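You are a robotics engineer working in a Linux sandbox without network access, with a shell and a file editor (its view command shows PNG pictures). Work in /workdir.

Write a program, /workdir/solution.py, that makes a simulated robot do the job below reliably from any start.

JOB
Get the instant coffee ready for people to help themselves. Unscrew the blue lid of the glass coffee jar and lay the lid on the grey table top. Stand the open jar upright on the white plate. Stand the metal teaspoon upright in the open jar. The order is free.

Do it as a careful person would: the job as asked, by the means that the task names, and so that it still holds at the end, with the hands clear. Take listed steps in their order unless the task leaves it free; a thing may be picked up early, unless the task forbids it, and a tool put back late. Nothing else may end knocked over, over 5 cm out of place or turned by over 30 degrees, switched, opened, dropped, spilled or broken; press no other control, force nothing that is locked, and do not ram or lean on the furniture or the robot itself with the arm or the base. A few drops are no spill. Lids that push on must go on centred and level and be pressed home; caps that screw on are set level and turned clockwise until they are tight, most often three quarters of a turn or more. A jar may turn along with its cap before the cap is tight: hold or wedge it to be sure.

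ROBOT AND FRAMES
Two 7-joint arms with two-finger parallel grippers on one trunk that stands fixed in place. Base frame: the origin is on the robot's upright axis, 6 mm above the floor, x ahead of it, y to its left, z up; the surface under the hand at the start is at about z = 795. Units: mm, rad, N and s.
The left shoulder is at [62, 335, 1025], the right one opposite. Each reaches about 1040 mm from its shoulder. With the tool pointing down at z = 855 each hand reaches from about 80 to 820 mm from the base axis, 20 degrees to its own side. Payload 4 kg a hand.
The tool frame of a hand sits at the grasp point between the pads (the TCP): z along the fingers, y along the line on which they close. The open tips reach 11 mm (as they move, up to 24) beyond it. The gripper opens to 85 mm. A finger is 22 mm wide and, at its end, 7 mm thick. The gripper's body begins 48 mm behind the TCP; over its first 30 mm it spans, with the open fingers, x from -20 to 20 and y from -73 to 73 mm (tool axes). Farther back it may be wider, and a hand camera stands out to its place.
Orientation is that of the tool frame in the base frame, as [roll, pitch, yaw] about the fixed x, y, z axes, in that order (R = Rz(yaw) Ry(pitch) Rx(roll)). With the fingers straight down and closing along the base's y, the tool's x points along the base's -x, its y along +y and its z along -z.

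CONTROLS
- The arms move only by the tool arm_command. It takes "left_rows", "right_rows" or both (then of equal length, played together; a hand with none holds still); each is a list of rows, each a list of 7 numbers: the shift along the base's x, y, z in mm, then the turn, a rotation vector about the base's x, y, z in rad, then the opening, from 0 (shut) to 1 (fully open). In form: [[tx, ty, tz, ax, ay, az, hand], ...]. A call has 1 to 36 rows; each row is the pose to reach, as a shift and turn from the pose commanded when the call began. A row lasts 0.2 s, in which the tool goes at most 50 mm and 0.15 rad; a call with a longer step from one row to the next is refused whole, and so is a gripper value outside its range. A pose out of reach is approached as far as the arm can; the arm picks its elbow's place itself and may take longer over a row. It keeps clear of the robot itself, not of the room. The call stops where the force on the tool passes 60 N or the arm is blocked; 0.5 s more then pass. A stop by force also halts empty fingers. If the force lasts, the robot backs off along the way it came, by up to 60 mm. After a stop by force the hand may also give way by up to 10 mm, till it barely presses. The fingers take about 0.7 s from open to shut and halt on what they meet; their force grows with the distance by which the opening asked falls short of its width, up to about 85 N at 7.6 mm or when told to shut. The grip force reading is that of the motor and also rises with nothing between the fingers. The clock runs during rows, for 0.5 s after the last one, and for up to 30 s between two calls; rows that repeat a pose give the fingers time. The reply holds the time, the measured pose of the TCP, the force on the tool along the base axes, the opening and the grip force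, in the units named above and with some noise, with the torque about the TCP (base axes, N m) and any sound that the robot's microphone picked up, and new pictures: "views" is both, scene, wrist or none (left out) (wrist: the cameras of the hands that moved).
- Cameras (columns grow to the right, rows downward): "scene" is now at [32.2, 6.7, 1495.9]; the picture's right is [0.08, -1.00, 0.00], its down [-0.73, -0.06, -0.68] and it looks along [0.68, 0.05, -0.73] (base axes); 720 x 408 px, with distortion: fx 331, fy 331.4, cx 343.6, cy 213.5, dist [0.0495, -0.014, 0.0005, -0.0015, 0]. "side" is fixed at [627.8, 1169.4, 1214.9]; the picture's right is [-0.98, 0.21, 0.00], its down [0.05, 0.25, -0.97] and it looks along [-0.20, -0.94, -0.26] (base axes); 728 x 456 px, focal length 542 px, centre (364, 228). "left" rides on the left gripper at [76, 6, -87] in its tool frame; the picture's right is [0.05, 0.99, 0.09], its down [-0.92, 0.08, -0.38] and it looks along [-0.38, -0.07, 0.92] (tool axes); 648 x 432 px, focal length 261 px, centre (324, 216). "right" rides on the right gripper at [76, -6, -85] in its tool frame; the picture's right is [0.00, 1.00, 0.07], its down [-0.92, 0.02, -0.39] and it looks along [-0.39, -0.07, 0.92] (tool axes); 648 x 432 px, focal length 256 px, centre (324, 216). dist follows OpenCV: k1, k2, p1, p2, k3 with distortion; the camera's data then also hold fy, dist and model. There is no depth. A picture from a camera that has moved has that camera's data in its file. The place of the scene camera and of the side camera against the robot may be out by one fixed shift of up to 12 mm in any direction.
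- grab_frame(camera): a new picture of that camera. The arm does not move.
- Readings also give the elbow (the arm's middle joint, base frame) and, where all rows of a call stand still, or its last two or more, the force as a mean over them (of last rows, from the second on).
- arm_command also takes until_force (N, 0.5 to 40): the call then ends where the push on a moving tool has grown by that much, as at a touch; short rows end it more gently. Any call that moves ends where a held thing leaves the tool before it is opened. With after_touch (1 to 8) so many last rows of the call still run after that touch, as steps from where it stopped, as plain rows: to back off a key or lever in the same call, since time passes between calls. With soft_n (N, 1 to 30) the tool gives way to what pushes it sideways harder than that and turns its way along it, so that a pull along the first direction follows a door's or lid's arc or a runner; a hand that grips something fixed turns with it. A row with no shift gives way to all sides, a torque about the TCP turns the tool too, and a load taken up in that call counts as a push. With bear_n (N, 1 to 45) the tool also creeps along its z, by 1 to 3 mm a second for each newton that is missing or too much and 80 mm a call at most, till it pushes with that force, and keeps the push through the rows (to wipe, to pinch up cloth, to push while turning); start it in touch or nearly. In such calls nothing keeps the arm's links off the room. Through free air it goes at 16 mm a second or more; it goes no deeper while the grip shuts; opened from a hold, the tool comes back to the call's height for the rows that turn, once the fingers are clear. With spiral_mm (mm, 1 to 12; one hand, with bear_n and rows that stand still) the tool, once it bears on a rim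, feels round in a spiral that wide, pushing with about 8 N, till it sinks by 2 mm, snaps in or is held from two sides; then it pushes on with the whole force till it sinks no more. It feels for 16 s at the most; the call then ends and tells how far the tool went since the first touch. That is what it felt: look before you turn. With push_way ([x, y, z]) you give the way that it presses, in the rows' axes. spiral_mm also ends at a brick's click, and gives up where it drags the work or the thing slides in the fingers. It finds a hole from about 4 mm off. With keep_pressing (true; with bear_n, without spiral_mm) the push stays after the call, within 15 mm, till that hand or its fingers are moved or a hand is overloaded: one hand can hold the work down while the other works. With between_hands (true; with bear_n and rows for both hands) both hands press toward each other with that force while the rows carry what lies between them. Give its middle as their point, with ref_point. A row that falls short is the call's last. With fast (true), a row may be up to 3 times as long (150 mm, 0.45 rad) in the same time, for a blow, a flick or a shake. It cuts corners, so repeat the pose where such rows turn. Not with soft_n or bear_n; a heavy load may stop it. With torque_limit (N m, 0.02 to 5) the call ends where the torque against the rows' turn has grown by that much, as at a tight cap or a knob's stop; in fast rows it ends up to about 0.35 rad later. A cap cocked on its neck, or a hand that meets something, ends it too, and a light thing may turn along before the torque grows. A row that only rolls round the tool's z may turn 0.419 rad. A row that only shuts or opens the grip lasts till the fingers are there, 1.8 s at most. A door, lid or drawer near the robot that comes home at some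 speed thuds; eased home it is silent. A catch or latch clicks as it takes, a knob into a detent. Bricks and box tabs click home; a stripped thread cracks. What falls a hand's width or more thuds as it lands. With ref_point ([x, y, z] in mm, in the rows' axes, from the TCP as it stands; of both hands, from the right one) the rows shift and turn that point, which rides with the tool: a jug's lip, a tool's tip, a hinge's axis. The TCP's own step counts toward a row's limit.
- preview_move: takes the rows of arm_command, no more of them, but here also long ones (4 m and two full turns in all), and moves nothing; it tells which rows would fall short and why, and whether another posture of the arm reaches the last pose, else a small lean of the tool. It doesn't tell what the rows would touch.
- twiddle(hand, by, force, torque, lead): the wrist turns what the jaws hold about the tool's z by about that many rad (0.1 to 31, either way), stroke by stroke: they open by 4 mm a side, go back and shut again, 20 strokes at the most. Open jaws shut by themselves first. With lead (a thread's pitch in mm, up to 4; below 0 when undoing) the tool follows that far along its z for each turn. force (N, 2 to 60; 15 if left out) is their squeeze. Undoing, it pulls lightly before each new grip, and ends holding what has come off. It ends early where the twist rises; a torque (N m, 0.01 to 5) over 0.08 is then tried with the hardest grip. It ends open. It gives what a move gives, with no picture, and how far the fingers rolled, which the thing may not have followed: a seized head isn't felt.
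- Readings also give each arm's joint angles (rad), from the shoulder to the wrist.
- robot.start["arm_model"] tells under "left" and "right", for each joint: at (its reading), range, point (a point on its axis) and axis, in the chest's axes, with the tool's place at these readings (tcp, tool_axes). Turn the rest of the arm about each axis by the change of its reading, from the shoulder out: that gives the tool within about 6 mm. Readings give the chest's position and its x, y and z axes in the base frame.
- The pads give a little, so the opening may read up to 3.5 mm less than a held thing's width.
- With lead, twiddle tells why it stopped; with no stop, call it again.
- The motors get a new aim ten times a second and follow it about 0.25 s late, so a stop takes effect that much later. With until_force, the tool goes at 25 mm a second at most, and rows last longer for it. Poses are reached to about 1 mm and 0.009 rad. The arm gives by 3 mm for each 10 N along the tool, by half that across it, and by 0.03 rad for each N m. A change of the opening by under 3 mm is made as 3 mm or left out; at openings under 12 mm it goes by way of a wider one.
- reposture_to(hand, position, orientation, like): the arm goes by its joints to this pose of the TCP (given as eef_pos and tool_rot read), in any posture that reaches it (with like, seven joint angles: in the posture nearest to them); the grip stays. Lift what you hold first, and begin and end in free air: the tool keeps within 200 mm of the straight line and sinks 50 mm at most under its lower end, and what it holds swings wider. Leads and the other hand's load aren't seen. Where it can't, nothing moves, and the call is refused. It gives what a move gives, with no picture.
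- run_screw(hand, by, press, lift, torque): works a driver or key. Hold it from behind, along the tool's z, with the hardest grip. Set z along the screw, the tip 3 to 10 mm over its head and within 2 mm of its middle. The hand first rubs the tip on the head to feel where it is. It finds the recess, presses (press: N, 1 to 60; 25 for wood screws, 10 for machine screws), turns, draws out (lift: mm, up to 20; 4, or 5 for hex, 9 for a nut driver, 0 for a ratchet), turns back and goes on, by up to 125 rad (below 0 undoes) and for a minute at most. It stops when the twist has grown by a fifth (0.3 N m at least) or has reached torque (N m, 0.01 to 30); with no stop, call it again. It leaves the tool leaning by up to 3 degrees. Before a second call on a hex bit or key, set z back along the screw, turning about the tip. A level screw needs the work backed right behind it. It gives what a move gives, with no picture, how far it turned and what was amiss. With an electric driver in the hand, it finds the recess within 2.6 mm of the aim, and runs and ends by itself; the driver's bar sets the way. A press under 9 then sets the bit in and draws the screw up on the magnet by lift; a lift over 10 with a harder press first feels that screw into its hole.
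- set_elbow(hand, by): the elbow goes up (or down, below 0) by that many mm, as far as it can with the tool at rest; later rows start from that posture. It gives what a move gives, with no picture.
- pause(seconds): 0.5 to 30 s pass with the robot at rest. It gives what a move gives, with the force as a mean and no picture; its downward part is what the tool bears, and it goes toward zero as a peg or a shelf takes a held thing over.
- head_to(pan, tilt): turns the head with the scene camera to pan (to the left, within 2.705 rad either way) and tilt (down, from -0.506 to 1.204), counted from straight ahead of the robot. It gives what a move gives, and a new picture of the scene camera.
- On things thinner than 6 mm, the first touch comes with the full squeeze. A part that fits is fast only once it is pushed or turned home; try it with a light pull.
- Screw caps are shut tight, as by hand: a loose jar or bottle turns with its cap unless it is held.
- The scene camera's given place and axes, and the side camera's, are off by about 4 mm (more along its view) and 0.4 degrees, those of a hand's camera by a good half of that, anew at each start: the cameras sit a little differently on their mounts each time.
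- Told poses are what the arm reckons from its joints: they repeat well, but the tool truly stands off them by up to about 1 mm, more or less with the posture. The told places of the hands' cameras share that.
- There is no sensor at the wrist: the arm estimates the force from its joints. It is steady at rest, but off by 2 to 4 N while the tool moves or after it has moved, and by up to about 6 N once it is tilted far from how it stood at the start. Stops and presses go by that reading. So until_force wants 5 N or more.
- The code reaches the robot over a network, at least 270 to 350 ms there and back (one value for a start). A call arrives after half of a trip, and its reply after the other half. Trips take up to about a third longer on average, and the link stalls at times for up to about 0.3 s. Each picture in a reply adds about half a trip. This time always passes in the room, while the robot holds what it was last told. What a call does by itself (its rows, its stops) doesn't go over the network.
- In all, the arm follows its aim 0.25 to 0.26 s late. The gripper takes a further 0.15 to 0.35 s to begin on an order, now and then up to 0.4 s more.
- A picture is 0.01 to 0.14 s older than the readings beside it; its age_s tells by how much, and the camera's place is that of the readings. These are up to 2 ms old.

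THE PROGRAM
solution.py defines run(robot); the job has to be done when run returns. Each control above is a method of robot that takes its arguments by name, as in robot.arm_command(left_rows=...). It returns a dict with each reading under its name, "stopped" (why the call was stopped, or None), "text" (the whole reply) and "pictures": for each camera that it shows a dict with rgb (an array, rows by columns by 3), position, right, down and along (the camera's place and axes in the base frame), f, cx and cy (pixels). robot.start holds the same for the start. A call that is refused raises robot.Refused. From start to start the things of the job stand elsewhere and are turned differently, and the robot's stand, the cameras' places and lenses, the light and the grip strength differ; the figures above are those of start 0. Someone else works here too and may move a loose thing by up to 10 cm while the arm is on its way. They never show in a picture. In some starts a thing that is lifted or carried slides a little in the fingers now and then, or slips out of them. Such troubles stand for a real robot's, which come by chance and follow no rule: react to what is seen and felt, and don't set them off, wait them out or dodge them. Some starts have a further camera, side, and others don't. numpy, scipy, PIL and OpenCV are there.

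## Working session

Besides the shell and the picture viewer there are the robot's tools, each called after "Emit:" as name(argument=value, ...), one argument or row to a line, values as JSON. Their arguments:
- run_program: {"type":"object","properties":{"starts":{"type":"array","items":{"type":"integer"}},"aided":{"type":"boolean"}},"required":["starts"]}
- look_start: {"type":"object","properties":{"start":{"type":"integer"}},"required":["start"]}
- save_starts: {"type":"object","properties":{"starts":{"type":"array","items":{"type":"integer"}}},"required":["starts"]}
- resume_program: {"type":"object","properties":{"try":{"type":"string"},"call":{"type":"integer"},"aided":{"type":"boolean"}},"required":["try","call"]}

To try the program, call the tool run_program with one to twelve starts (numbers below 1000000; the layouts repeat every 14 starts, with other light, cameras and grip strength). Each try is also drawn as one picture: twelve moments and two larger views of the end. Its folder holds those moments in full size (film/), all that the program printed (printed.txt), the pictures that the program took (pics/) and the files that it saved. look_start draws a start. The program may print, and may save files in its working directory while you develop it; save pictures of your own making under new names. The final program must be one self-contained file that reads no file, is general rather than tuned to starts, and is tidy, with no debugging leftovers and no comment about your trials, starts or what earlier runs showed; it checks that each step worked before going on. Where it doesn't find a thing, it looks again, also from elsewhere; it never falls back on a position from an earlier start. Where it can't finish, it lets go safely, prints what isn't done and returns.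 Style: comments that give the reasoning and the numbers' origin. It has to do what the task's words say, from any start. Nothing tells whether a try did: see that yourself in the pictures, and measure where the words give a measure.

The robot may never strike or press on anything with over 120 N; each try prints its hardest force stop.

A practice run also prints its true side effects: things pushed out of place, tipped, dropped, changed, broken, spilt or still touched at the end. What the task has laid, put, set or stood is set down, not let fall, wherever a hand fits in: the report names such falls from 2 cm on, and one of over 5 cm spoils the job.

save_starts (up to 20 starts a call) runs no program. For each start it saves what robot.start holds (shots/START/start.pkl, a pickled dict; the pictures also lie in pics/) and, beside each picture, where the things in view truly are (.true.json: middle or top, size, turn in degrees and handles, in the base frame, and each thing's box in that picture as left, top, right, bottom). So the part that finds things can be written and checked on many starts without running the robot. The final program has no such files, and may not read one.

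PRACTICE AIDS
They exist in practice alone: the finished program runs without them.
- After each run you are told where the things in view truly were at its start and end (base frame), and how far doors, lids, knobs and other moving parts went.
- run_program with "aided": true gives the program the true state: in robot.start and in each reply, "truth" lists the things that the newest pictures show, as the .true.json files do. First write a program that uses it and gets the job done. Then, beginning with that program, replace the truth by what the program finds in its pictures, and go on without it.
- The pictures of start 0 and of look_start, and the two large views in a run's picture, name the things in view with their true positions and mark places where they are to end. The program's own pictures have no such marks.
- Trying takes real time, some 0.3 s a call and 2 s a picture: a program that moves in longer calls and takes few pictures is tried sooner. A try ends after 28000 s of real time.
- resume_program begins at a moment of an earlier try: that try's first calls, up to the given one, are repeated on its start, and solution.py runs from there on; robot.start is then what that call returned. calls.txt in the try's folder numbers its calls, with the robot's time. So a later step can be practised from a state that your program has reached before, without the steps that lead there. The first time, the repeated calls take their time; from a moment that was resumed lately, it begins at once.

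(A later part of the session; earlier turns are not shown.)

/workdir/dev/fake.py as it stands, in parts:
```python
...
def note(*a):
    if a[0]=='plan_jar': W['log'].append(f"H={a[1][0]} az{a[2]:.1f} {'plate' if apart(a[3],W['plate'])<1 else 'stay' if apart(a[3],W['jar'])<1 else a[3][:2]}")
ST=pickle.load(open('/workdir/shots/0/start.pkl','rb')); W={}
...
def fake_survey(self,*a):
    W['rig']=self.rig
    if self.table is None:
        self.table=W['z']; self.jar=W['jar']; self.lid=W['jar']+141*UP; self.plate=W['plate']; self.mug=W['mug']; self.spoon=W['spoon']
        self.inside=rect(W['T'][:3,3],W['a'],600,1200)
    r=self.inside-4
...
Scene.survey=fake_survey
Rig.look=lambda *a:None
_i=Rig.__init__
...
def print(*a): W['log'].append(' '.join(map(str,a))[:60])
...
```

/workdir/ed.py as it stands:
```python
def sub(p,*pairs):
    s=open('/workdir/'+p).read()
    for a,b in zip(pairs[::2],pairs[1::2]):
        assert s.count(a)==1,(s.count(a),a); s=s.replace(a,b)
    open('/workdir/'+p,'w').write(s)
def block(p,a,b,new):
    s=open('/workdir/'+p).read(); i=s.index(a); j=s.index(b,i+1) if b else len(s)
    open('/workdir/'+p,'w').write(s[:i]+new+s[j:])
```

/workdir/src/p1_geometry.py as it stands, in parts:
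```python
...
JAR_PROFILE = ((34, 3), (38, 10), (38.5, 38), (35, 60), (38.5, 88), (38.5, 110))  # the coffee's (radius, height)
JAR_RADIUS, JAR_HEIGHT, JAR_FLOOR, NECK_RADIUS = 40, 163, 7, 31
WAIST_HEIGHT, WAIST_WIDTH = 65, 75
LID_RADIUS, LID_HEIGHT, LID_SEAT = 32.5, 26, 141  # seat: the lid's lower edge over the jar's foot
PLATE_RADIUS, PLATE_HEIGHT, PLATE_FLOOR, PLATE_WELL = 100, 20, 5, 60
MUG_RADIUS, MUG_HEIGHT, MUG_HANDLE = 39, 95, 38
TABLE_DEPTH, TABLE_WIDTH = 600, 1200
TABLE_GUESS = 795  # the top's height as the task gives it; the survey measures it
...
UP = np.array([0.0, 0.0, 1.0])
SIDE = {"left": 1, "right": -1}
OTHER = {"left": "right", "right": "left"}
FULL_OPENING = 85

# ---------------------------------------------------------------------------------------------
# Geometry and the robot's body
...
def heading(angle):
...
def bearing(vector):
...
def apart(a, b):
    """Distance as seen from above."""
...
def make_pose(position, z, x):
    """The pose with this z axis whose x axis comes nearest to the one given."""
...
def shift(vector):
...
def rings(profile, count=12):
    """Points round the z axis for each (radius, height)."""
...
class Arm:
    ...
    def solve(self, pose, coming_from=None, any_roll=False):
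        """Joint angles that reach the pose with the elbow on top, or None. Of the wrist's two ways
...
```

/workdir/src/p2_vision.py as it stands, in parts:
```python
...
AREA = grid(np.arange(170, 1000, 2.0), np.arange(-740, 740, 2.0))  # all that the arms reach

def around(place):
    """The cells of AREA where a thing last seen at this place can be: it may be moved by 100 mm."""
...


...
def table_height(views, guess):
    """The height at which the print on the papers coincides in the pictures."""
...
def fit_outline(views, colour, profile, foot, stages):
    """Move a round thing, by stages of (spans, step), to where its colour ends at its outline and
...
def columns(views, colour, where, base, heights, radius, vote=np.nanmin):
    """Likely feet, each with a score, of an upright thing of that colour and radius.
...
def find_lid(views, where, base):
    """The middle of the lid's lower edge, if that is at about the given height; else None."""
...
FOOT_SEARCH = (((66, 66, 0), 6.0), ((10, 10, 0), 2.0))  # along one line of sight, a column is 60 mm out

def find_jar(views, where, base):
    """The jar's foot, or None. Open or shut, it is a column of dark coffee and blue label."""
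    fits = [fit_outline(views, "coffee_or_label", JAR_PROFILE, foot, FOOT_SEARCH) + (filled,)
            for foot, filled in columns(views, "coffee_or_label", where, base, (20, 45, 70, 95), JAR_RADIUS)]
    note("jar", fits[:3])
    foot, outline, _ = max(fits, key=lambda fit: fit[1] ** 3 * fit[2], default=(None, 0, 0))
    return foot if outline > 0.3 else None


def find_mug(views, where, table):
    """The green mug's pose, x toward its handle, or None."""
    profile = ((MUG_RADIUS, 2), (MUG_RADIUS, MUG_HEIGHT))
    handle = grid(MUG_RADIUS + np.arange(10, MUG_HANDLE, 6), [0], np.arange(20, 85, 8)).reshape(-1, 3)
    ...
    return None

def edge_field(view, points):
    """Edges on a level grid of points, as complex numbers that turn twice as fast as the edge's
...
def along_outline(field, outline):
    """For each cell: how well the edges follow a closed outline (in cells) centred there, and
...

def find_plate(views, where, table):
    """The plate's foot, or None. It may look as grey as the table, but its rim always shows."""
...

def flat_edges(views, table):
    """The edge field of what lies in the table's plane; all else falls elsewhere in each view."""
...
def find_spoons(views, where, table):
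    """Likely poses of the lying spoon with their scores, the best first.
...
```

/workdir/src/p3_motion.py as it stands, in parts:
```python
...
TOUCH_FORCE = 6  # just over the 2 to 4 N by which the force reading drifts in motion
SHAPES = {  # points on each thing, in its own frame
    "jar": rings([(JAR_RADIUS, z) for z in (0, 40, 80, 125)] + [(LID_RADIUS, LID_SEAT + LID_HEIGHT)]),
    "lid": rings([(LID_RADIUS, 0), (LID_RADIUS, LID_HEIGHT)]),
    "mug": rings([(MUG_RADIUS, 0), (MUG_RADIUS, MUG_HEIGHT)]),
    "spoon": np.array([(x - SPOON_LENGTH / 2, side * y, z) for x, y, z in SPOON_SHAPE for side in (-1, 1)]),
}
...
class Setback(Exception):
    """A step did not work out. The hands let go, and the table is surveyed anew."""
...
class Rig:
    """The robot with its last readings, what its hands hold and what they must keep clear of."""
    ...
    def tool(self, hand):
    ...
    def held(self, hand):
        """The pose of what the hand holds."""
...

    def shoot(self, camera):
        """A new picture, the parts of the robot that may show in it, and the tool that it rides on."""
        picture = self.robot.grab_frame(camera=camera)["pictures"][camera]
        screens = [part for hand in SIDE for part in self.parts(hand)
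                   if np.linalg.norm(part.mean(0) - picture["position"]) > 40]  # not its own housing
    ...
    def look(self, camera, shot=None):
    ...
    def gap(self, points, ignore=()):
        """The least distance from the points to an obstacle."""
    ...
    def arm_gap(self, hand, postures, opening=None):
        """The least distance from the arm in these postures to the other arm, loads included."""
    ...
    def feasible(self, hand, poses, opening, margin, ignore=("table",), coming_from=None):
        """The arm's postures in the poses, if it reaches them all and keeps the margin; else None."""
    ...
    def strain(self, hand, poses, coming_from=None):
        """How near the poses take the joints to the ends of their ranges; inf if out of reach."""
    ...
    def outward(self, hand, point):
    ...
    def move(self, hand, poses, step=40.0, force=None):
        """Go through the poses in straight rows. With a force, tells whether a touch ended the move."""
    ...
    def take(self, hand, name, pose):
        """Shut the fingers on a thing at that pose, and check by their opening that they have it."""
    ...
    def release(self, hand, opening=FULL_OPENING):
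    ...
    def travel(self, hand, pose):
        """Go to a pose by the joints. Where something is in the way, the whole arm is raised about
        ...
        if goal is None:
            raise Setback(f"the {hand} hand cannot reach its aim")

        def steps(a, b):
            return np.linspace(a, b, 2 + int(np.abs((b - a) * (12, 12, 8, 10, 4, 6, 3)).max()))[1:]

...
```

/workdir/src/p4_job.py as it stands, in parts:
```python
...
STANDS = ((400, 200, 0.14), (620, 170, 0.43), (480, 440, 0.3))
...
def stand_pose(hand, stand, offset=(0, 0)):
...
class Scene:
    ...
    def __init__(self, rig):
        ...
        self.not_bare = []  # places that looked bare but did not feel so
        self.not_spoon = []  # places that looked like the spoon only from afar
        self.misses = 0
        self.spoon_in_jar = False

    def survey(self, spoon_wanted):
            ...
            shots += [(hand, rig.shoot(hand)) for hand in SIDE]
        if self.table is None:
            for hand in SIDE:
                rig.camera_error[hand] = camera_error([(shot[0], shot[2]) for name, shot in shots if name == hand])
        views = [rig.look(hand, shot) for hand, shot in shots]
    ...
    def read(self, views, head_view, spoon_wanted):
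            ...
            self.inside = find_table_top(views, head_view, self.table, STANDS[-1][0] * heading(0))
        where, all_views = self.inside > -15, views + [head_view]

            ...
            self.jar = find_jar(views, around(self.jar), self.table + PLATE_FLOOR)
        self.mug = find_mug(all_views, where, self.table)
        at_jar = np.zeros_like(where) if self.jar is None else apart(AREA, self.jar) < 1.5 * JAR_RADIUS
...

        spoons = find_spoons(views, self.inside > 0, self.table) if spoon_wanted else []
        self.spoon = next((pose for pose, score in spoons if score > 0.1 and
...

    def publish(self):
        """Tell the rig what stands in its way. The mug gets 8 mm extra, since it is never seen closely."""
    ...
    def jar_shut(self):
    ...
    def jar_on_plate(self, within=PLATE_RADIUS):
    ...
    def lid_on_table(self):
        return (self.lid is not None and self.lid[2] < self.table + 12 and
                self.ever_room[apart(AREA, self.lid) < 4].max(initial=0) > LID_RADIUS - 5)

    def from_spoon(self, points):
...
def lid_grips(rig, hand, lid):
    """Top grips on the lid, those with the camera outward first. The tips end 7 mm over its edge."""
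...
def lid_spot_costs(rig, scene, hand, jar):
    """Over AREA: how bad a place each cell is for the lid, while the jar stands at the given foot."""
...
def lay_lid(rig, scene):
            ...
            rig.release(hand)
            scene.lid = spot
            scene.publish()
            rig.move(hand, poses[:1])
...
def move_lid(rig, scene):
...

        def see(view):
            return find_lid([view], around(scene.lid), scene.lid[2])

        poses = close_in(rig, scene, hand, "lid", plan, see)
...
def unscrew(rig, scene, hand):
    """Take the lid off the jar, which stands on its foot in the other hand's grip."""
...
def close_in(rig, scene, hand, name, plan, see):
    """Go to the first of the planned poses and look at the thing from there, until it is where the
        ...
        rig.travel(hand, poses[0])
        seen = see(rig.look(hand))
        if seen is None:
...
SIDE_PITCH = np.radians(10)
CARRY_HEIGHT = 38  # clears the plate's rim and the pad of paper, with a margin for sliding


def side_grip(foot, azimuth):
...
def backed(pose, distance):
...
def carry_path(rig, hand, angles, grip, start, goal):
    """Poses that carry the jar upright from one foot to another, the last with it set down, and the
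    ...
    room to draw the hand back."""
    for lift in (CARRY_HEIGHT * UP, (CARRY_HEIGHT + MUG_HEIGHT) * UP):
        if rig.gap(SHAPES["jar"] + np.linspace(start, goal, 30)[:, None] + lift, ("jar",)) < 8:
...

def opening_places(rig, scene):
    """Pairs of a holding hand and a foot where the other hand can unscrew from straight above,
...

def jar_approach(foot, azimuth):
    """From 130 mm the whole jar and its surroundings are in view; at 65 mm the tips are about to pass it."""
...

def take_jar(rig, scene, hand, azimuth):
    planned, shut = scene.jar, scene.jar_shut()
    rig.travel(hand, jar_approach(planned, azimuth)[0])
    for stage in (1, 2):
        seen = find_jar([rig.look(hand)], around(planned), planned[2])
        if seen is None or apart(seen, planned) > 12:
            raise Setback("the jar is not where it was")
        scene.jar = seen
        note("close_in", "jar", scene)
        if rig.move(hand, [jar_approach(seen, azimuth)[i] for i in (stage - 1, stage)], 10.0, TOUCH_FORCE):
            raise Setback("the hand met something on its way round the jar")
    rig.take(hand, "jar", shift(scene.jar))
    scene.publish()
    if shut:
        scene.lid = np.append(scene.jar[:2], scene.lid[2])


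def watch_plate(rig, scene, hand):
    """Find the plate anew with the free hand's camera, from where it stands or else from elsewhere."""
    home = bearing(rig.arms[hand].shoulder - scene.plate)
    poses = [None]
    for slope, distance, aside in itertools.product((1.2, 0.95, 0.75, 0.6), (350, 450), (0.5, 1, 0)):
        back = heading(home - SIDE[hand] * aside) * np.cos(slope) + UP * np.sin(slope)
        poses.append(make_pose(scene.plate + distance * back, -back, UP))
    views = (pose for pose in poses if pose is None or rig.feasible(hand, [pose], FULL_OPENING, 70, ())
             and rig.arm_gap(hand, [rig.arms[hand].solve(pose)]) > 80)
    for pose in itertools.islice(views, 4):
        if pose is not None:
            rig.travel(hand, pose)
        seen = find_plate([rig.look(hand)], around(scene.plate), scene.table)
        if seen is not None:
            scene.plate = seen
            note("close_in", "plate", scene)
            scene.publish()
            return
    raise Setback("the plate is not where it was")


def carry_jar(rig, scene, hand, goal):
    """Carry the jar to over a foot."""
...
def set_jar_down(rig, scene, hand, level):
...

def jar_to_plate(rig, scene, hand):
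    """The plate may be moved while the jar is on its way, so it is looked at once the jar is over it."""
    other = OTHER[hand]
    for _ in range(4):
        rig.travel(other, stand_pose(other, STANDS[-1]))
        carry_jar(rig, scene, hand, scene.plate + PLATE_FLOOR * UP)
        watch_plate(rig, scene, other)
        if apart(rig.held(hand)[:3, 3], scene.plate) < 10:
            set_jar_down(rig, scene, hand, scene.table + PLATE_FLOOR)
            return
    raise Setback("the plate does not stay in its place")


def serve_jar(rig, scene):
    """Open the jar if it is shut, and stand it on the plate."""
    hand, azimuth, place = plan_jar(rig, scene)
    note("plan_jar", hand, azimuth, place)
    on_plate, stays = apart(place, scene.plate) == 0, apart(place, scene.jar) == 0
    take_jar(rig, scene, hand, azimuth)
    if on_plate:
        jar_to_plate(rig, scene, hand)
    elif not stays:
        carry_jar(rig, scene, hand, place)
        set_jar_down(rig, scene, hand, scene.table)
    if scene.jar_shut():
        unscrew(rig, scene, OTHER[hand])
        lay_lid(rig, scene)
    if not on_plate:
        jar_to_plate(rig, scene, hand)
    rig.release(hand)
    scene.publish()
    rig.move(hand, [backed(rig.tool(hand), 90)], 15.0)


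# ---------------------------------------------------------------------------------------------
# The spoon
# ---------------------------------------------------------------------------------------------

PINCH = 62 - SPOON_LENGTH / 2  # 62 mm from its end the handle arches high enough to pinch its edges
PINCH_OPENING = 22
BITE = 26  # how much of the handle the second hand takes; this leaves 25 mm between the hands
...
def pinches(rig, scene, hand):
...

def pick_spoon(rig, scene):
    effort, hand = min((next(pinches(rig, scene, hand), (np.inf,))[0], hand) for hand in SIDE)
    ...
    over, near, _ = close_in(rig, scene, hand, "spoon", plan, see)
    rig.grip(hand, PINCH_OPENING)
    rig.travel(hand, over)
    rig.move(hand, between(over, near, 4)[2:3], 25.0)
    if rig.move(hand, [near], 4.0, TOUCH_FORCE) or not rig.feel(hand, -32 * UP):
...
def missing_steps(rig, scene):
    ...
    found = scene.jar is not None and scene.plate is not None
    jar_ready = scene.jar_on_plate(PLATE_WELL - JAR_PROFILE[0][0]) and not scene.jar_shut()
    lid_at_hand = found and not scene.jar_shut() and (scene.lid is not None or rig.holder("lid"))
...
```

```bash
cd /workdir && python - <<'EOF'
from ed import *
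# ---- vision
block('src/p2_vision.py','def find_jar','def find_mug','''def find_jar(views, where, base):
    """The jar's foot, or None. Open or shut, it is a column of dark coffee and blue label."""
    fits = []
    for foot, filled in columns(views, "coffee_or_label", where, base, (20, 45, 70, 95), JAR_RADIUS):
        foot, outline = fit_outline(views, "coffee_or_label", JAR_PROFILE, foot, FOOT_SEARCH)
        note("jar", foot, outline, filled)
        if where[cell_of(foot)] and outline > 0.35 and filled > 0.25:
            fits.append((outline, foot))
    return max(fits, key=lambda fit: fit[0], default=(0, None))[1]


''')
block('src/p2_vision.py','def find_plate','def flat_edges','''def find_rim(views, where, base, height, radii):
    """The foot of a thing with a level, round rim at that height, or None."""
    fields = [edge_field(view, AREA + (base + height) * UP) for view in views]
    best = np.zeros(AREA.shape[:2])
    for radius in radii:
        match, seen = np.sum([along_outline(field, rings([(radius / 2, 0)], 300)[:, :2]) for field in fields], 0)
        best = np.maximum(best, where * match / np.maximum(seen, 0.1 + 0.35 * len(views)))
    note("rim", height, AREA.reshape(-1, 3)[np.argmax(best)], best.max())
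    return AREA.reshape(-1, 3)[np.argmax(best)] + base * UP if best.max() > 0.45 else None


def find_plate(views, where, table):
    """The plate may look as grey as the table, but its rim always shows."""
    return find_rim(views, where, table, PLATE_HEIGHT, PLATE_RADIUS + np.arange(-6, 7, 2))


def find_mouth(views, where, base):
    """Once its coffee has been stirred up, the jar is no longer dark and is best told by its mouth."""
    return find_rim(views, where, base, JAR_HEIGHT, MOUTH_RADIUS + np.arange(-1, 2))


''')
sub('src/p2_vision.py','''def around(place):''','''def cell_of(place):
    return np.unravel_index(np.argmin(apart(AREA, place)), AREA.shape[:2])


def around(place):''')
sub('src/p1_geometry.py','JAR_FLOOR, NECK_RADIUS = 40, 163, 7, 31','JAR_FLOOR, MOUTH_RADIUS = 40, 163, 7, 28.5','WAIST_HEIGHT, WAIST_WIDTH = 65, 75','WAIST_HEIGHT = 65','= 100, 20, 5, 60','= 100, 20, 6, 60')
# ---- motion
sub('src/p3_motion.py','''    def shoot(self, camera):
        """A new picture, the parts of the robot that may show in it, and the tool that it rides on."""''','''    def shoot(self, camera, arms_in_front=SIDE):
        """A new picture, the parts of the robot that may show in it, and the tool that it rides on."""''',
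'screens = [part for hand in SIDE for','screens = [part for hand in arms_in_front for')
# ---- job
sub('src/p4_job.py','''        if self.table is None:
            self.table = table_height(views, TABLE_GUESS)
''','''        if self.table is None or self.misses and not self.begun:
            self.table = table_height(views, TABLE_GUESS)
''','''        self.misses = 0
        self.spoon_in_jar = False
''','''        self.misses = 0
        self.begun = self.lid_laid = self.spoon_in_jar = self.stirred = False
''','''        self.not_spoon = []  # places that looked like the spoon only from afar
''','''        self.spoons = []  # all that looks like the spoon from afar, the likeliest first
''')
block('src/p4_job.py','        where, all_views = self.inside > -15','        self.mug = find_mug','''        where, all_views = self.inside > 10, views + [head_view]

        self.plate = find_plate(views, where, self.table)
        self.jar = find_jar(all_views, where, self.table)
        self.stirred = self.jar is None
        on_plate = np.zeros_like(where) if self.plate is None else apart(AREA, self.plate) < PLATE_RADIUS
        if self.jar_on_plate():
            self.jar, _ = fit_outline(views, "coffee_or_label", JAR_PROFILE, self.jar + PLATE_FLOOR * UP, FOOT_SEARCH[1:])
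        for cells, height in ((on_plate, PLATE_FLOOR), (where & ~on_plate, 0)):
            if self.jar is None:
                self.jar = find_mouth(views, cells, self.table + height)
''')
block('src/p4_job.py','        spoons = find_spoons(views, self.inside > 0','    def publish','''        spoons = find_spoons(views, self.inside > 20, self.table) if spoon_wanted else []
        self.spoons = [pose for pose, score in spoons[:3] if score > 0.05]
        self.spoon = self.spoons[0] if self.spoons else None

''')
sub('src/p4_job.py','''            scene.lid = spot
''','''            scene.lid, scene.lid_laid = spot, True
''','''        def see(view):
            return find_lid([view], around(scene.lid), scene.lid[2])''','''        def see():
            return find_lid([rig.look(hand)], around(scene.lid), scene.lid[2])''',
'''    def see(view):
        return find_lid([view], apart(AREA, scene.lid) < 30, scene.lid[2])''','''    def see():
        view = rig.look(hand, rig.shoot(hand, [hand]))  # the other hand is behind the lid
        return find_lid([view], apart(AREA, scene.lid) < 30, scene.lid[2])''',
'seen = see(rig.look(hand))','seen = see()',
'''    for lift in (CARRY_HEIGHT * UP,''','''    if apart([start, goal], rig.arms[hand].shoulder).max() > LIFTING_REACH:
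        return None
    for lift in (CARRY_HEIGHT * UP,''',
'''CARRY_HEIGHT = 38  # clears the plate's rim and the pad of paper, with a margin for sliding
''','''CARRY_HEIGHT = 38  # clears the plate's rim and the pad of paper, with a margin for sliding
LIFTING_REACH = 870  # from about 920 mm out, the shoulder's motor cannot raise the jar
''')
block('src/p4_job.py','def opening_places','def jar_approach','''def opening_places(rig, scene, goal):
    """Pairs of a holding hand and a foot where the other hand can unscrew from straight above,
    the best first: with little carrying, above all of the open jar, and a good spot for the lid."""
    options = []
    for top in SIDE:
        def suits(foot):
            grip = lid_grips(rig, top, foot + LID_SEAT * UP)[0]
            spare = shift(20 * UP + 15 * rig.outward(top, foot)) @ grip
            return rig.feasible(top, [grip, spare], FULL_OPENING, 30, ("jar",))

        def carrying(foot):
            return sum(weight * leg + 200 * (leg > 0)
                       for weight, leg in ((1, apart(foot, scene.jar)), (2, apart(foot, goal))))

        free = (foot for foot in sorted(free_feet(rig, scene), key=carrying)
                if apart(foot, rig.arms[top].shoulder) < 690 and suits(foot))
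        for foot in [foot for foot in (scene.jar, goal) if suits(foot)] + list(itertools.islice(free, 0, 60, 15)):
            cost = carrying(foot) + min(2000, lid_spot_costs(rig, scene, top, foot).min())
            options.append((cost, OTHER[top], foot))
    return [option[1:] for option in sorted(options, key=lambda option: option[0])]


def free_feet(rig, scene):
    """Places, 20 mm apart, where the jar can stand for a while and either hand can lift it."""
    feet = AREA[::10, ::10] + scene.table * UP
    free = (scene.inside[::10, ::10] > 70) & (scene.from_spoon(feet) > JAR_RADIUS + 35)
    for arm in rig.arms.values():
        free &= apart(feet, arm.shoulder) < LIFTING_REACH - 30
    return [foot for foot in feet[free] if rig.gap(SHAPES["jar"] + foot, ("table", "jar")) > 30]


def jar_routes(rig, scene):
    """A hand and the feet at which it sets the jar down in turn, the best first. A shut jar is opened
    at the first foot. Where no hand can go all the way, the other one goes on in the next round."""
    goal = scene.jar if scene.jar_on_plate(WELL_PLAY) else scene.plate + PLATE_FLOOR * UP
    if scene.jar_shut():
        places = opening_places(rig, scene, goal)
        yield from ((hand, [foot, goal]) for hand, foot in places)
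        yield from ((hand, [foot]) for hand, foot in places)
    else:
        near, far = sorted(SIDE, key=lambda hand: apart(goal, rig.arms[hand].shoulder))
        yield from ((near, [goal]), (far, [goal]))
        feet = sorted(free_feet(rig, scene), key=lambda foot: apart(foot, scene.jar) + 1.2 * apart(foot, goal))
        yield from ((far, [foot]) for foot in feet[:100:10] if apart(foot, scene.jar) > JAR_RADIUS)


def plan_jar(rig, scene):
    """The holding hand, the side from which it comes, and its route."""
    for hand, route in jar_routes(rig, scene):
        ahead = bearing(rig.outward(hand, scene.jar))

        def awkwardness(swing):  # an arm that comes round from its own side leaves the other one more room
            return rig.strain(hand, jar_approach(scene.jar, ahead + swing)) + 0.1 * (swing * SIDE[hand] > 0)

        for azimuth in ahead + np.array(sorted(np.arange(-2, 2, 0.1), key=awkwardness)):
            path = jar_approach(scene.jar, azimuth)
            postures = rig.feasible(hand, path, FULL_OPENING, 6, ("table", "jar"))
            leg = postures and (path, postures[-1])
            for start, goal in zip([scene.jar] + route, route):
                if leg and apart(start, goal) > 0:
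                    leg = carry_path(rig, hand, leg[1], leg[0][-1], start, goal)
            if leg:
                return hand, azimuth, route
    raise Setback("no hand can take the jar to the plate")


''')
block('src/p4_job.py','def take_jar','def carry_jar','''def take_jar(rig, scene, hand, azimuth):
    planned, shut = scene.jar, scene.jar_shut()
    rig.travel(hand, jar_approach(planned, azimuth)[0])
    for stage in (1, 2):
        if scene.stirred:  # the mouth does not show as a ring from the side
            seen = watch(rig, OTHER[hand], find_mouth, planned, JAR_HEIGHT, apart(AREA, planned) < 30)
        else:
            seen = find_jar([rig.look(hand)], around(planned), planned[2])
        if seen is None or apart(seen, planned) > 12:
            raise Setback("the jar is not where it was")
        scene.jar = seen
        note("close_in", "jar", scene)
        if rig.move(hand, [jar_approach(seen, azimuth)[i] for i in (stage - 1, stage)], 10.0, TOUCH_FORCE):
            raise Setback("the hand met something on its way round the jar")
    rig.take(hand, "jar", shift(scene.jar))
    scene.publish()
    if shut:
        scene.lid = np.append(scene.jar[:2], scene.lid[2])


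def watch(rig, hand, find, foot, height, where):
    """Look for a rim with the free hand's camera, from where it stands or else from elsewhere."""
    home = bearing(rig.arms[hand].shoulder - foot)
    poses = [None]
    for slope, distance, aside in itertools.product((1.2, 0.95, 0.75, 0.6), (350, 450), (0.5, 1, 0)):
        back = heading(home - SIDE[hand] * aside) * np.cos(slope) + UP * np.sin(slope)
        poses.append(make_pose(foot + height * UP + (distance - height) * back, -back, UP))
    clear = (pose for pose in poses if pose is None or rig.feasible(hand, [pose], FULL_OPENING, 70, ())
             and rig.arm_gap(hand, [rig.arms[hand].solve(pose)]) > 80)
    for pose in itertools.islice(clear, 4):
        if pose is not None:
            rig.travel(hand, pose)
        seen = find([rig.look(hand)], where, foot[2])
        if seen is not None:
            return seen
    return None


''')
block('src/p4_job.py','def jar_to_plate','# -------------------------------------------------------','''def jar_to_plate(rig, scene, hand):
    """The plate may be moved while the jar is on its way, so it is looked at once the jar is over it."""
    other = OTHER[hand]
    for _ in range(4):
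        rig.travel(other, stand_pose(other, STANDS[-1]))
        carry_jar(rig, scene, hand, scene.plate + PLATE_FLOOR * UP)
        seen = watch(rig, other, find_plate, scene.plate, PLATE_HEIGHT, around(scene.plate))
        if seen is None:
            break
        scene.plate = seen
        note("close_in", "plate", scene)
        scene.publish()
        if apart(rig.held(hand)[:3, 3], scene.plate) < 10:
            set_jar_down(rig, scene, hand, scene.table + PLATE_FLOOR)
            return
    raise Setback("the plate is not where it was")


def serve_jar(rig, scene):
    """Open the jar if it is shut, and stand it on the plate."""
    hand, azimuth, route = plan_jar(rig, scene)
    note("plan_jar", hand, azimuth, route)
    legs = [(foot, apart(foot, before) > 0) for before, foot in zip([scene.jar] + route, route)]
    take_jar(rig, scene, hand, azimuth)
    scene.begun = True
    for foot, carried in legs:
        if carried and apart(foot, scene.plate) < PLATE_WELL:
            jar_to_plate(rig, scene, hand)
        elif carried:
            carry_jar(rig, scene, hand, foot)
            set_jar_down(rig, scene, hand, scene.table)
        if scene.jar_shut():
            unscrew(rig, scene, OTHER[hand])
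            lay_lid(rig, scene)
    rig.release(hand)
    scene.publish()
    rig.move(hand, [backed(rig.tool(hand), 90)], 15.0)


''')
block('src/p4_job.py','def pick_spoon','    rig.grip(hand, PINCH_OPENING)','''def reach_spoon(rig, scene):
    """Bring the better placed hand over the spoon. Gives the hand and the poses down to the pinch."""
    effort, hand = min((next(pinches(rig, scene, hand), (np.inf,))[0], hand) for hand in SIDE)
    if not np.isfinite(effort):
        raise Setback("no hand can get at the spoon")

    def plan():
        return next(pinches(rig, scene, hand), (None, None))[1]

    def see():
        found = find_spoons([rig.look(hand)], around(scene.spoon[:3, 3]) & (scene.inside > 10), scene.table)
        return next((pose for pose, score in found if score > 0.1), None)

    rig.travel(OTHER[hand], stand_pose(OTHER[hand], STANDS[-1]))
    return hand, close_in(rig, scene, hand, "spoon", plan, see)


def pick_spoon(rig, scene):
    for scene.spoon in scene.spoons:
        try:
            hand, (over, near, _) = reach_spoon(rig, scene)
            break
        except Setback as setback:
            print("Setback:", setback)
    else:
        raise Setback("the spoon was not picked up")
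''')
sub('src/p4_job.py','''    def see(view):
        return find_jar([view], around(scene.jar), scene.jar[2])
''','''    def see():
        find = find_mouth if scene.stirred else find_jar
        return find([rig.look(hand)], apart(AREA, scene.jar) < 30, scene.jar[2])
''','''    rig.grip(hand, PINCH_OPENING)
    rig.travel(hand, over)
''','''    rig.grip(hand, PINCH_OPENING)
    rig.travel(hand, over)
''','scene.jar_on_plate(PLATE_WELL - JAR_PROFILE[0][0])','scene.jar_on_plate(WELL_PLAY)',
'''        return (self.lid is not None and self.lid[2] < self.table + 12 and
                self.ever_room[apart(AREA, self.lid) < 4].max(initial=0) > LID_RADIUS - 5)''','''        """A lid that has only fallen there has not been laid down."""
        return (self.lid_laid and self.lid is not None and self.lid[2] < self.table + 12
                and self.ever_room[cell_of(self.lid)] > LID_RADIUS - 8)''')
sub('src/p1_geometry.py','MUG_RADIUS, MUG_HEIGHT,','WELL_PLAY = 22  # the jar\'s foot is 26 mm smaller than the plate\'s flat well; 4 go to seeing\nMUG_RADIUS, MUG_HEIGHT,')
sub('src/p3_motion.py','''            raise Setback(f"the {hand} hand cannot reach its aim")
''','''            raise Setback(f"the {hand} hand cannot reach its aim")
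        if np.allclose(self.tool(hand)[:3], pose[:3], atol=(0.02, 0.02, 0.02, 2)) and start[5] * goal[5] > 0:
            return
''')
sub('dev/fake.py','''{'plate' if apart(a[3],W['plate'])<1 else 'stay' if apart(a[3],W['jar'])<1 else a[3][:2]}''','''{['plate' if apart(p,W['plate'])<1 else 'stay' if apart(p,W['jar'])<1 else str(p[:2]) for p in a[3]]}''',
'Rig.look=lambda *a:None','Rig.look=Rig.shoot=lambda *a:None',"self.spoon=W['spoon']\n","self.spoon=W['spoon']; self.spoons=[self.spoon]\n")
EOF
./mk.sh; python dev/fake.py "range(0,30)" v | cut -c1-230
```

```text
0 J[227.4  43.7] P[ 249.2 -151.2] S[380.2 109.2]@13 M[237.6 470.6] n55 2s H=l az-2.2 ['plate', 'plate'] | A=l lean0.00 beta0 | Done
1 J[ 724.1 -196.1] P[751.3 247.1] S[ 738.6 -289.1]@33 M[ 730.7 -506.3] n57 4s H=l az-1.1 ['[610.  20.]', 'plate'] | A=r lean0.00 beta0 | Done
2 J[ 649.3 -156.5] P[625.3 128.6] S[ 558. -182.]@-92 M[ 649.  -433.6] n56 2s H=r az1.0 ['plate', 'plate'] | A=r lean0.00 beta0 | Done
3 J[ 687.7 -141.8] P[729.1 172.5] S[ 704.9 -302. ]@-125 M[ 661. -569.] n52 2s H=l az-1.1 ['stay', 'plate'] | A=r lean0.00 beta0 | Done
4 J[591.6 124.8] P[623.2 347.2] S[ 623.2 -175.8]@-44 M[ 656. -376.] n58 3s H=l az-1.2 ['[530. 120.]', 'plate'] | A=r lean0.00 beta0 | Done
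5 J[606.6  37.7] P[672.8 377.8] S[ 784.2 -207.7]@-1 M[ 703.7 -378.4] n59 3s H=l az-1.2 ['[570.  80.]', 'plate'] | A=r lean0.05 beta0 | Done
6 J[691.5 147.2] P[694.5 358.5] S[ 726.6 -238.2]@33 M[ 636.1 -410.8] n57 4s H=l az-1.0 ['[550. 100.]', 'plate'] | A=r lean0.00 beta0 | Done
7 J[ 605.2 -216.7] P[683.3 265.8] S[ 692.9 -193.9]@-96 M[ 706.6 -489.1] n54 2s H=r az1.0 ['plate', 'plate'] | A=r lean0.00 beta0 | Done
8 J[ 606.  -293.9] P[662.1  94.2] S[ 572.9 -110.3]@-71 M[ 696.4 -490.3] n55 2s H=r az1.0 ['plate', 'plate'] | A=r lean0.00 beta0 | Done
9 J[321.8  36.1] P[ 272.4 -181.2] S[425.6 263.4]@22 M[361.  478.5] n55 2s H=l az-1.9 ['plate', 'plate'] | A=l lean0.00 beta0 | Done
10 J[ 756.4 -260.9] P[705.4 285.5] S[ 672.6 -214.4]@-140 M[ 728.  -450.6] n65 6s H=r az0.6 ['[670. 120.]'] | H=l az-1.0 ['plate'] | A=r lean0.00 beta0 | Done
11 J[384.7 -56.1] P[ 422.5 -268.3] S[448.4 203.6]@115 M[439.4 529.4] n53 2s H=l az-1.8 ['plate', 'plate'] | A=l lean0.00 beta0 | Done
12 J[ 386.5 -112. ] P[ 363.2 -405. ] S[280.5 228.2]@103 M[198.4 435.4] n52 2s H=l az-1.8 ['plate', 'plate'] | A=l lean0.15 beta0 | Done
13 J[722.6 -57.7] P[615.1 252.7] S[ 738.6 -390.4]@176 M[ 779.9 -556. ] n53 2s H=r az1.0 ['plate', 'plate'] | A=r lean0.00 beta0 | Done
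14 J[450.  129.7] P[ 363.4 -129.8] S[482.9 372.6]@-11 M[387.1 513. ] n53 2s H=r az1.7 ['plate', 'plate'] | A=l lean0.00 beta0 | Done
15 J[ 677.9 -182.6] P[718.2  24.4] S[ 715.2 -273.2]@167 M[ 753.7 -600.4] n53 2s H=l az-1.2 ['stay', 'plate'] | A=r lean0.00 beta0.1 | Done
16 J[ 587.5 -117. ] P[648.2 381.8] S[670.  -15.2]@141 M[ 652.4 -312.7] n55 3s H=l az-1.4 ['stay', 'plate'] | A=r lean0.00 beta0 | Done
17 J[ 639.1 -138.8] P[722.4 194.8] S[ 669.5 -392.9]@40 M[ 601.5 -561.2] n52 2s H=l az-1.3 ['stay', 'plate'] | A=r lean0.00 beta0 | Done
18 J[ 822.4 -128. ] P[785.8 293.9] S[ 810.  -321.8]@7 M[ 749.4 -521. ] n36 6s H=r az0.8 ['[690. 140.]'] | H=l az-1.0 ['plate'] | Setback: no hand can get at the spoon | Setback: the spoon was not picked up | Not done: the spoon do
19 J[689.8 169.8] P[610.9 432.3] S[559.4  26.3]@-11 M[ 609.3 -408.7] n56 4s H=l az-0.9 ['[490. 160.]', 'plate'] | A=r lean0.00 beta0 | Done
20 J[529.3 -79. ] P[618.8 185.4] S[ 645.8 -212.3]@119 M[ 622.9 -454.1] n55 2s H=r az1.4 ['plate', 'plate'] | A=r lean0.00 beta0 | Done
21 J[625.5 103.1] P[657.5 322.5] S[615.6 -71. ]@127 M[ 784.1 -342.2] n56 4s H=l az-1.2 ['[550. 100.]', 'plate'] | A=r lean0.00 beta0 | Done
22 J[ 778.8 -118.6] P[797.3 299. ] S[786.2 -25.5]@24 M[ 883.  -356.1] n29 6s H=l az-1.0 ['[630.   0.]', 'plate'] | Setback: no hand can get at the spoon | Setback: the spoon was not picked up | Not done: the spoon does not stand i
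23 J[251.2 165.7] P[ 317.3 -264.2] S[323.2 326. ]@-178 M[272.4 469.4] n53 2s H=l az-2.0 ['plate', 'plate'] | A=l lean0.05 beta0 | Done
24 J[417.6 -84.9] P[ 340.2 -324.7] S[305.8  43.2]@33 M[325.7 458.4] n52 2s H=l az-1.8 ['plate', 'plate'] | A=l lean0.00 beta0 | Done
25 J[ 712.1 -290.9] P[794.3  13.4] S[ 826.3 -184.5]@12 M[ 803.  -565.9] n30 3s H=r az0.8 ['[610. -20.]', 'plate'] | Setback: no hand can get at the spoon | Setback: the spoon was not picked up | Not done: the spoon does not stand 
26 J[ 812.9 -196.4] P[817.3 223.5] S[ 695.5 -153.4]@96 M[ 813.2 -444.2] n65 6s H=r az0.8 ['[670. 120.]'] | H=l az-1.0 ['plate'] | A=r lean0.00 beta0.2 | Done
27 J[315.4 329.1] P[339.4 -40.6] S[402.  135.4]@4 M[288.4 550.5] n56 4s H=r az1.9 ['plate', 'plate'] | Setback: no bare table top for the lid is within reach | A=l lean0.00 beta0 | Done
28 J[484.6 191.8] P[367.4 -86.1] S[344.1 194.7]@118 M[362.2 520.6] n53 3s H=r az1.6 ['plate', 'plate'] | A=l lean0.00 beta0 | Done
29 J[315.8 -39.8] P[ 244.8 -224.7] S[357.5 227. ]@-71 M[307.4 426.6] n55 2s H=l az-2.0 ['plate', 'plate'] | A=l lean0.00 beta0 | Done
```

Emit:
run_program(
  starts=[20,21,22,23,24,25,26,27],
  aided=true,
)

```text
start 20: the program ran to its end; ended at 394 s after 152 calls; force stops 0; side effects: none; picture: runs/016_start20/film.png
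truly, at the start (base frame, mm): coffee jar middle [743.0, -47.0, 889.0], turned -55.0 degrees; sorting table top top [529.0, 14.0, 808.0], turned -93.0 degrees; side plate middle [748.0, 311.0, 817.0], turned -140.0 degrees; teaspoon middle [665.0, -260.0, 815.0], turned -125.0 degrees; requisition form middle [415.0, 150.0, 808.0], its own corners [[290.0, 274.0, 808.0], [264.0, 59.0, 808.0], [541.0, 26.0, 808.0], [567.0, 241.0, 808.0]], 100% lying open; original contract middle [405.0, -110.0, 809.0], turned -94.0 degrees
truly, at the end (base frame, mm): coffee jar middle [747.0, 314.0, 895.0], turned -39.0 degrees; sorting table top top [529.0, 14.0, 808.0], turned -93.0 degrees; side plate middle [748.0, 311.0, 817.0], turned -140.0 degrees; teaspoon middle [748.0, 308.0, 895.0], turned -98.0 degrees; blank paper block middle [386.0, -443.0, 822.0], turned -93.0 degrees; circular middle [429.0, 420.0, 808.0], its own corners [[289.0, 527.0, 808.0], [290.0, 311.0, 808.0], [569.0, 312.0, 808.0], [568.0, 528.0, 808.0]], 100% lying open; mug middle [657.0, -447.0, 855.0], turned -36.0 degrees
Not done: the jar does not stand open on the plate
calls 152 real 803 cpu 47

start 21: the program ran to its end; ended at 441 s after 153 calls; force stops 0; side effects: none; picture: runs/016_start21/film.png
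truly, at the start (base frame, mm): coffee jar middle [638.0, -32.0, 882.0], turned -80.0 degrees; sorting table top top [543.0, -26.0, 800.0], turned -89.0 degrees; side plate middle [746.0, 177.0, 810.0], turned 36.0 degrees; teaspoon middle [661.0, -301.0, 807.0], turned 8.0 degrees; lid middle [638.0, -32.0, 954.0], turned -39.0 degrees; original contract middle [427.0, -230.0, 802.0], turned -87.0 degrees; requisition form middle [421.0, 102.0, 800.0], its own corners [[288.0, 217.0, 800.0], [276.0, 2.0, 800.0], [555.0, -13.0, 800.0], [566.0, 203.0, 800.0]], 100% lying open; circular middle [417.0, 372.0, 800.0], its own corners [[270.0, 470.0, 800.0], [285.0, 255.0, 800.0], [563.0, 274.0, 800.0], [548.0, 490.0, 800.0]], 100% lying open; blank paper block middle [426.0, -491.0, 815.0], turned -98.0 degrees
truly, at the end (base frame, mm): coffee jar middle [760.0, 135.0, 888.0], turned -7.0 degrees; sorting table top top [543.0, -26.0, 800.0], turned -89.0 degrees; side plate middle [742.0, 164.0, 810.0], turned 43.0 degrees; teaspoon middle [661.0, -301.0, 807.0], turned 8.0 degrees; blank paper block middle [426.0, -491.0, 815.0], turned -98.0 degrees; circular middle [417.0, 372.0, 800.0], its own corners [[270.0, 470.0, 800.0], [285.0, 255.0, 800.0], [563.0, 274.0, 800.0], [548.0, 490.0, 800.0]], 100% lying open; mug middle [712.0, -493.0, 848.0], turned -148.0 degrees; original contract middle [427.0, -230.0, 802.0], turned -87.0 degrees
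Setback: the jar is not where it was
Setback: the jar is not where it was
Not done: the jar does not stand open on the plate; the spoon does not stand in the jar
calls 153 real 789 cpu 53

start 22: the program ran to its end; ended at 300 s after 108 calls; force stops 0; side effects: none; picture: runs/016_start22/film.png
truly, at the start (base frame, mm): coffee jar middle [757.0, -219.0, 872.0], turned -164.0 degrees; sorting table top top [496.0, -26.0, 790.0], turned -94.0 degrees; side plate middle [691.0, -9.0, 800.0], turned -67.0 degrees; teaspoon middle [599.0, -363.0, 797.0], turned 166.0 degrees; requisition form middle [384.0, 111.0, 791.0], its own corners [[260.0, 237.0, 791.0], [231.0, 23.0, 791.0], [508.0, -14.0, 791.0], [536.0, 200.0, 791.0]], 100% lying open; original contract middle [365.0, -164.0, 792.0], turned -91.0 degrees; blank paper block middle [342.0, -459.0, 805.0], turned -90.0 degrees
truly, at the end (base frame, mm): coffee jar middle [678.0, -49.0, 878.0], turned -146.0 degrees; sorting table top top [496.0, -26.0, 790.0], turned -94.0 degrees; side plate middle [678.0, -53.0, 800.0], turned -67.0 degrees; teaspoon middle [676.0, -50.0, 884.0], turned -80.0 degrees; mug middle [637.0, -476.0, 838.0], turned -144.0 degrees; blank paper block middle [342.0, -459.0, 805.0], turned -90.0 degrees; circular middle [401.0, 381.0, 791.0], its own corners [[262.0, 490.0, 791.0], [260.0, 274.0, 791.0], [539.0, 271.0, 791.0], [541.0, 487.0, 791.0]], 100% lying open
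Done: the lid lies on the table, and the jar stands on the plate with the spoon in it.
calls 108 real 658 cpu 29

start 23: the program ran to its end; ended at 429 s after 182 calls; force stops 0; side effects: none; picture: runs/016_start23/film.png
truly, at the start (base frame, mm): coffee jar middle [632.0, -65.0, 872.0], turned -165.0 degrees; sorting table top top [454.0, -9.0, 790.0], turned -91.0 degrees; side plate middle [646.0, 331.0, 800.0], turned -25.0 degrees; teaspoon middle [601.0, -222.0, 797.0], turned 165.0 degrees; requisition form middle [336.0, 123.0, 790.0], its own corners [[206.0, 242.0, 790.0], [188.0, 27.0, 790.0], [466.0, 4.0, 790.0], [484.0, 219.0, 790.0]], 100% lying open; lid middle [632.0, -65.0, 944.0], turned -85.0 degrees; original contract middle [405.0, -151.0, 792.0], turned -97.0 degrees; circular middle [340.0, 393.0, 790.0], its own corners [[196.0, 496.0, 790.0], [204.0, 280.0, 790.0], [483.0, 290.0, 790.0], [475.0, 506.0, 790.0]], 100% lying open
truly, at the end (base frame, mm): coffee jar middle [646.0, 329.0, 878.0], turned -140.0 degrees; sorting table top top [454.0, -9.0, 790.0], turned -91.0 degrees; side plate middle [646.0, 331.0, 800.0], turned -25.0 degrees; teaspoon middle [442.0, 465.0, 797.0], turned -14.0 degrees; blank paper block middle [378.0, -471.0, 805.0], turned -89.0 degrees; mug middle [665.0, -424.0, 838.0], turned -136.0 degrees; lid middle [586.0, -317.0, 803.0], turned 71.0 degrees; circular middle [340.0, 393.0, 790.0], its own corners [[196.0, 496.0, 790.0], [204.0, 280.0, 790.0], [483.0, 291.0, 790.0], [475.0, 506.0, 790.0]], 100% lying open
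Setback: the jar does not stay in its place
Setback: the jar does not stay in its place
Setback: the jar does not stay in its place
Setback: the jar does not stay in its place
Not done: the spoon does not stand in the jar
calls 182 real 898 cpu 48

start 24: the program ran to its end; ended at 420 s after 156 calls; force stops 0; side effects: none; picture: runs/016_start24/film.png
truly, at the start (base frame, mm): coffee jar middle [724.0, -106.0, 881.0], turned 75.0 degrees; sorting table top top [621.0, -125.0, 800.0], turned -85.0 degrees; side plate middle [751.0, 166.0, 809.0], turned 43.0 degrees; teaspoon middle [849.0, -150.0, 807.0], turned -95.0 degrees; requisition form middle [490.0, -7.0, 800.0], its own corners [[348.0, 98.0, 800.0], [353.0, -118.0, 800.0], [632.0, -112.0, 800.0], [627.0, 104.0, 800.0]], 100% lying open; circular middle [465.0, 262.0, 800.0], its own corners [[312.0, 349.0, 800.0], [343.0, 135.0, 800.0], [619.0, 175.0, 800.0], [588.0, 389.0, 800.0]], 100% lying open
truly, at the end (base frame, mm): coffee jar middle [751.0, 162.0, 887.0], turned 57.0 degrees; sorting table top top [621.0, -125.0, 800.0], turned -85.0 degrees; side plate middle [751.0, 166.0, 809.0], turned 43.0 degrees; teaspoon middle [756.0, 156.0, 887.0], turned -45.0 degrees; blank paper block middle [594.0, -572.0, 814.0], turned -94.0 degrees; circular middle [465.0, 262.0, 800.0], its own corners [[312.0, 349.0, 800.0], [343.0, 135.0, 800.0], [619.0, 175.0, 800.0], [588.0, 389.0, 800.0]], 100% lying open; original contract middle [608.0, -311.0, 801.0], turned -90.0 degrees
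Setback: stopped in row 24 (right hand): the held thing left the tool; the commanded pose is now the measured one
Setback: stopped (right hand): the held thing left the tool; the commanded pose is now the measured one
Done: the lid lies on the table, and the jar stands on the plate with the spoon in it.
calls 156 real 918 cpu 44

start 25: the program ran to its end; ended at 429 s after 156 calls; force stops 0; side effects: none; picture: runs/016_start25/film.png
truly, at the start (base frame, mm): coffee jar middle [713.0, 47.0, 878.0], turned -147.0 degrees; sorting table top top [492.0, 92.0, 796.0], turned -85.0 degrees; side plate middle [627.0, 460.0, 806.0], turned -12.0 degrees; teaspoon middle [762.0, -126.0, 803.0], turned -53.0 degrees; requisition form middle [361.0, 210.0, 797.0], its own corners [[219.0, 315.0, 797.0], [224.0, 99.0, 797.0], [503.0, 106.0, 797.0], [498.0, 322.0, 797.0]], 100% lying open; original contract middle [494.0, -38.0, 798.0], turned -79.0 degrees; lid middle [713.0, 47.0, 950.0], turned -128.0 degrees; blank paper block middle [515.0, -310.0, 811.0], turned -78.0 degrees; circular middle [335.0, 479.0, 797.0], its own corners [[182.0, 566.0, 797.0], [213.0, 352.0, 797.0], [489.0, 393.0, 797.0], [458.0, 606.0, 797.0]], 100% lying open
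truly, at the end (base frame, mm): coffee jar middle [625.0, 463.0, 884.0], turned -173.0 degrees; sorting table top top [492.0, 92.0, 796.0], turned -85.0 degrees; side plate middle [627.0, 460.0, 806.0], turned -12.0 degrees; teaspoon middle [762.0, -126.0, 803.0], turned -53.0 degrees; circular middle [335.0, 479.0, 797.0], its own corners [[182.0, 566.0, 797.0], [213.0, 352.0, 797.0], [489.0, 393.0, 797.0], [458.0, 606.0, 797.0]], 100% lying open
Setback: stopped (right hand): the held thing left the tool; the commanded pose is now the measured one
Setback: the jar is not where it was
Setback: stopped (left hand): the held thing left the tool; the commanded pose is now the measured one
Not done: the spoon does not stand in the jar
calls 156 real 1122 cpu 51

start 26: the program ran to its end; ended at 418 s after 154 calls; force stops 0; side effects: none; picture: runs/016_start26/film.png
truly, at the start (base frame, mm): coffee jar middle [724.0, -82.0, 877.0], turned -116.0 degrees; sorting table top top [610.0, -96.0, 796.0], turned -97.0 degrees; side plate middle [804.0, 267.0, 806.0], turned 74.0 degrees; teaspoon middle [770.0, -281.0, 803.0], turned 128.0 degrees; requisition form middle [507.0, 47.0, 796.0], its own corners [[391.0, 180.0, 796.0], [349.0, -32.0, 796.0], [623.0, -85.0, 796.0], [665.0, 127.0, 796.0]], 100% lying open; original contract middle [508.0, -266.0, 798.0], turned -118.0 degrees
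truly, at the end (base frame, mm): coffee jar middle [806.0, 266.0, 883.0], turned -89.0 degrees; sorting table top top [610.0, -96.0, 796.0], turned -97.0 degrees; side plate middle [804.0, 267.0, 806.0], turned 74.0 degrees; teaspoon middle [807.0, 260.0, 886.0], turned -14.0 degrees; blank paper block middle [418.0, -545.0, 811.0], turned -98.0 degrees; mug middle [713.0, -593.0, 843.0], turned -46.0 degrees
Setback: the jar is not where it was
Setback: the jar is not where it was
Not done: the jar does not stand open on the plate
calls 154 real 902 cpu 48

start 27: the program ran to its end; ended at 436 s after 166 calls; force stops 0; side effects: none; picture: runs/016_start27/film.png
truly, at the start (base frame, mm): coffee jar middle [684.0, -80.0, 883.0], turned -60.0 degrees; sorting table top top [513.0, 0.0, 801.0], turned -94.0 degrees; side plate middle [717.0, 375.0, 811.0], turned 169.0 degrees; teaspoon middle [603.0, -205.0, 808.0], turned 82.0 degrees; original contract middle [422.0, -108.0, 803.0], turned -95.0 degrees; lid middle [684.0, -80.0, 955.0], turned -46.0 degrees; requisition form middle [404.0, 139.0, 802.0], its own corners [[282.0, 266.0, 802.0], [250.0, 53.0, 802.0], [526.0, 12.0, 802.0], [558.0, 225.0, 802.0]], 100% lying open
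truly, at the end (base frame, mm): coffee jar middle [719.0, 372.0, 889.0], turned -33.0 degrees; sorting table top top [513.0, 0.0, 801.0], turned -94.0 degrees; side plate middle [717.0, 375.0, 811.0], turned 169.0 degrees; teaspoon middle [719.0, 366.0, 892.0], turned -79.0 degrees; blank paper block middle [380.0, -446.0, 816.0], turned -101.0 degrees; circular middle [425.0, 408.0, 802.0], its own corners [[288.0, 520.0, 802.0], [283.0, 304.0, 802.0], [562.0, 297.0, 802.0], [567.0, 512.0, 802.0]], 100% lying open; mug middle [717.0, -366.0, 849.0], turned -90.0 degrees
Setback: the right hand missed the spoon
Setback: the jar is not where it was
Not done: the lid does not lie on the table top; the jar does not stand open on the plate
calls 166 real 901 cpu 53
```

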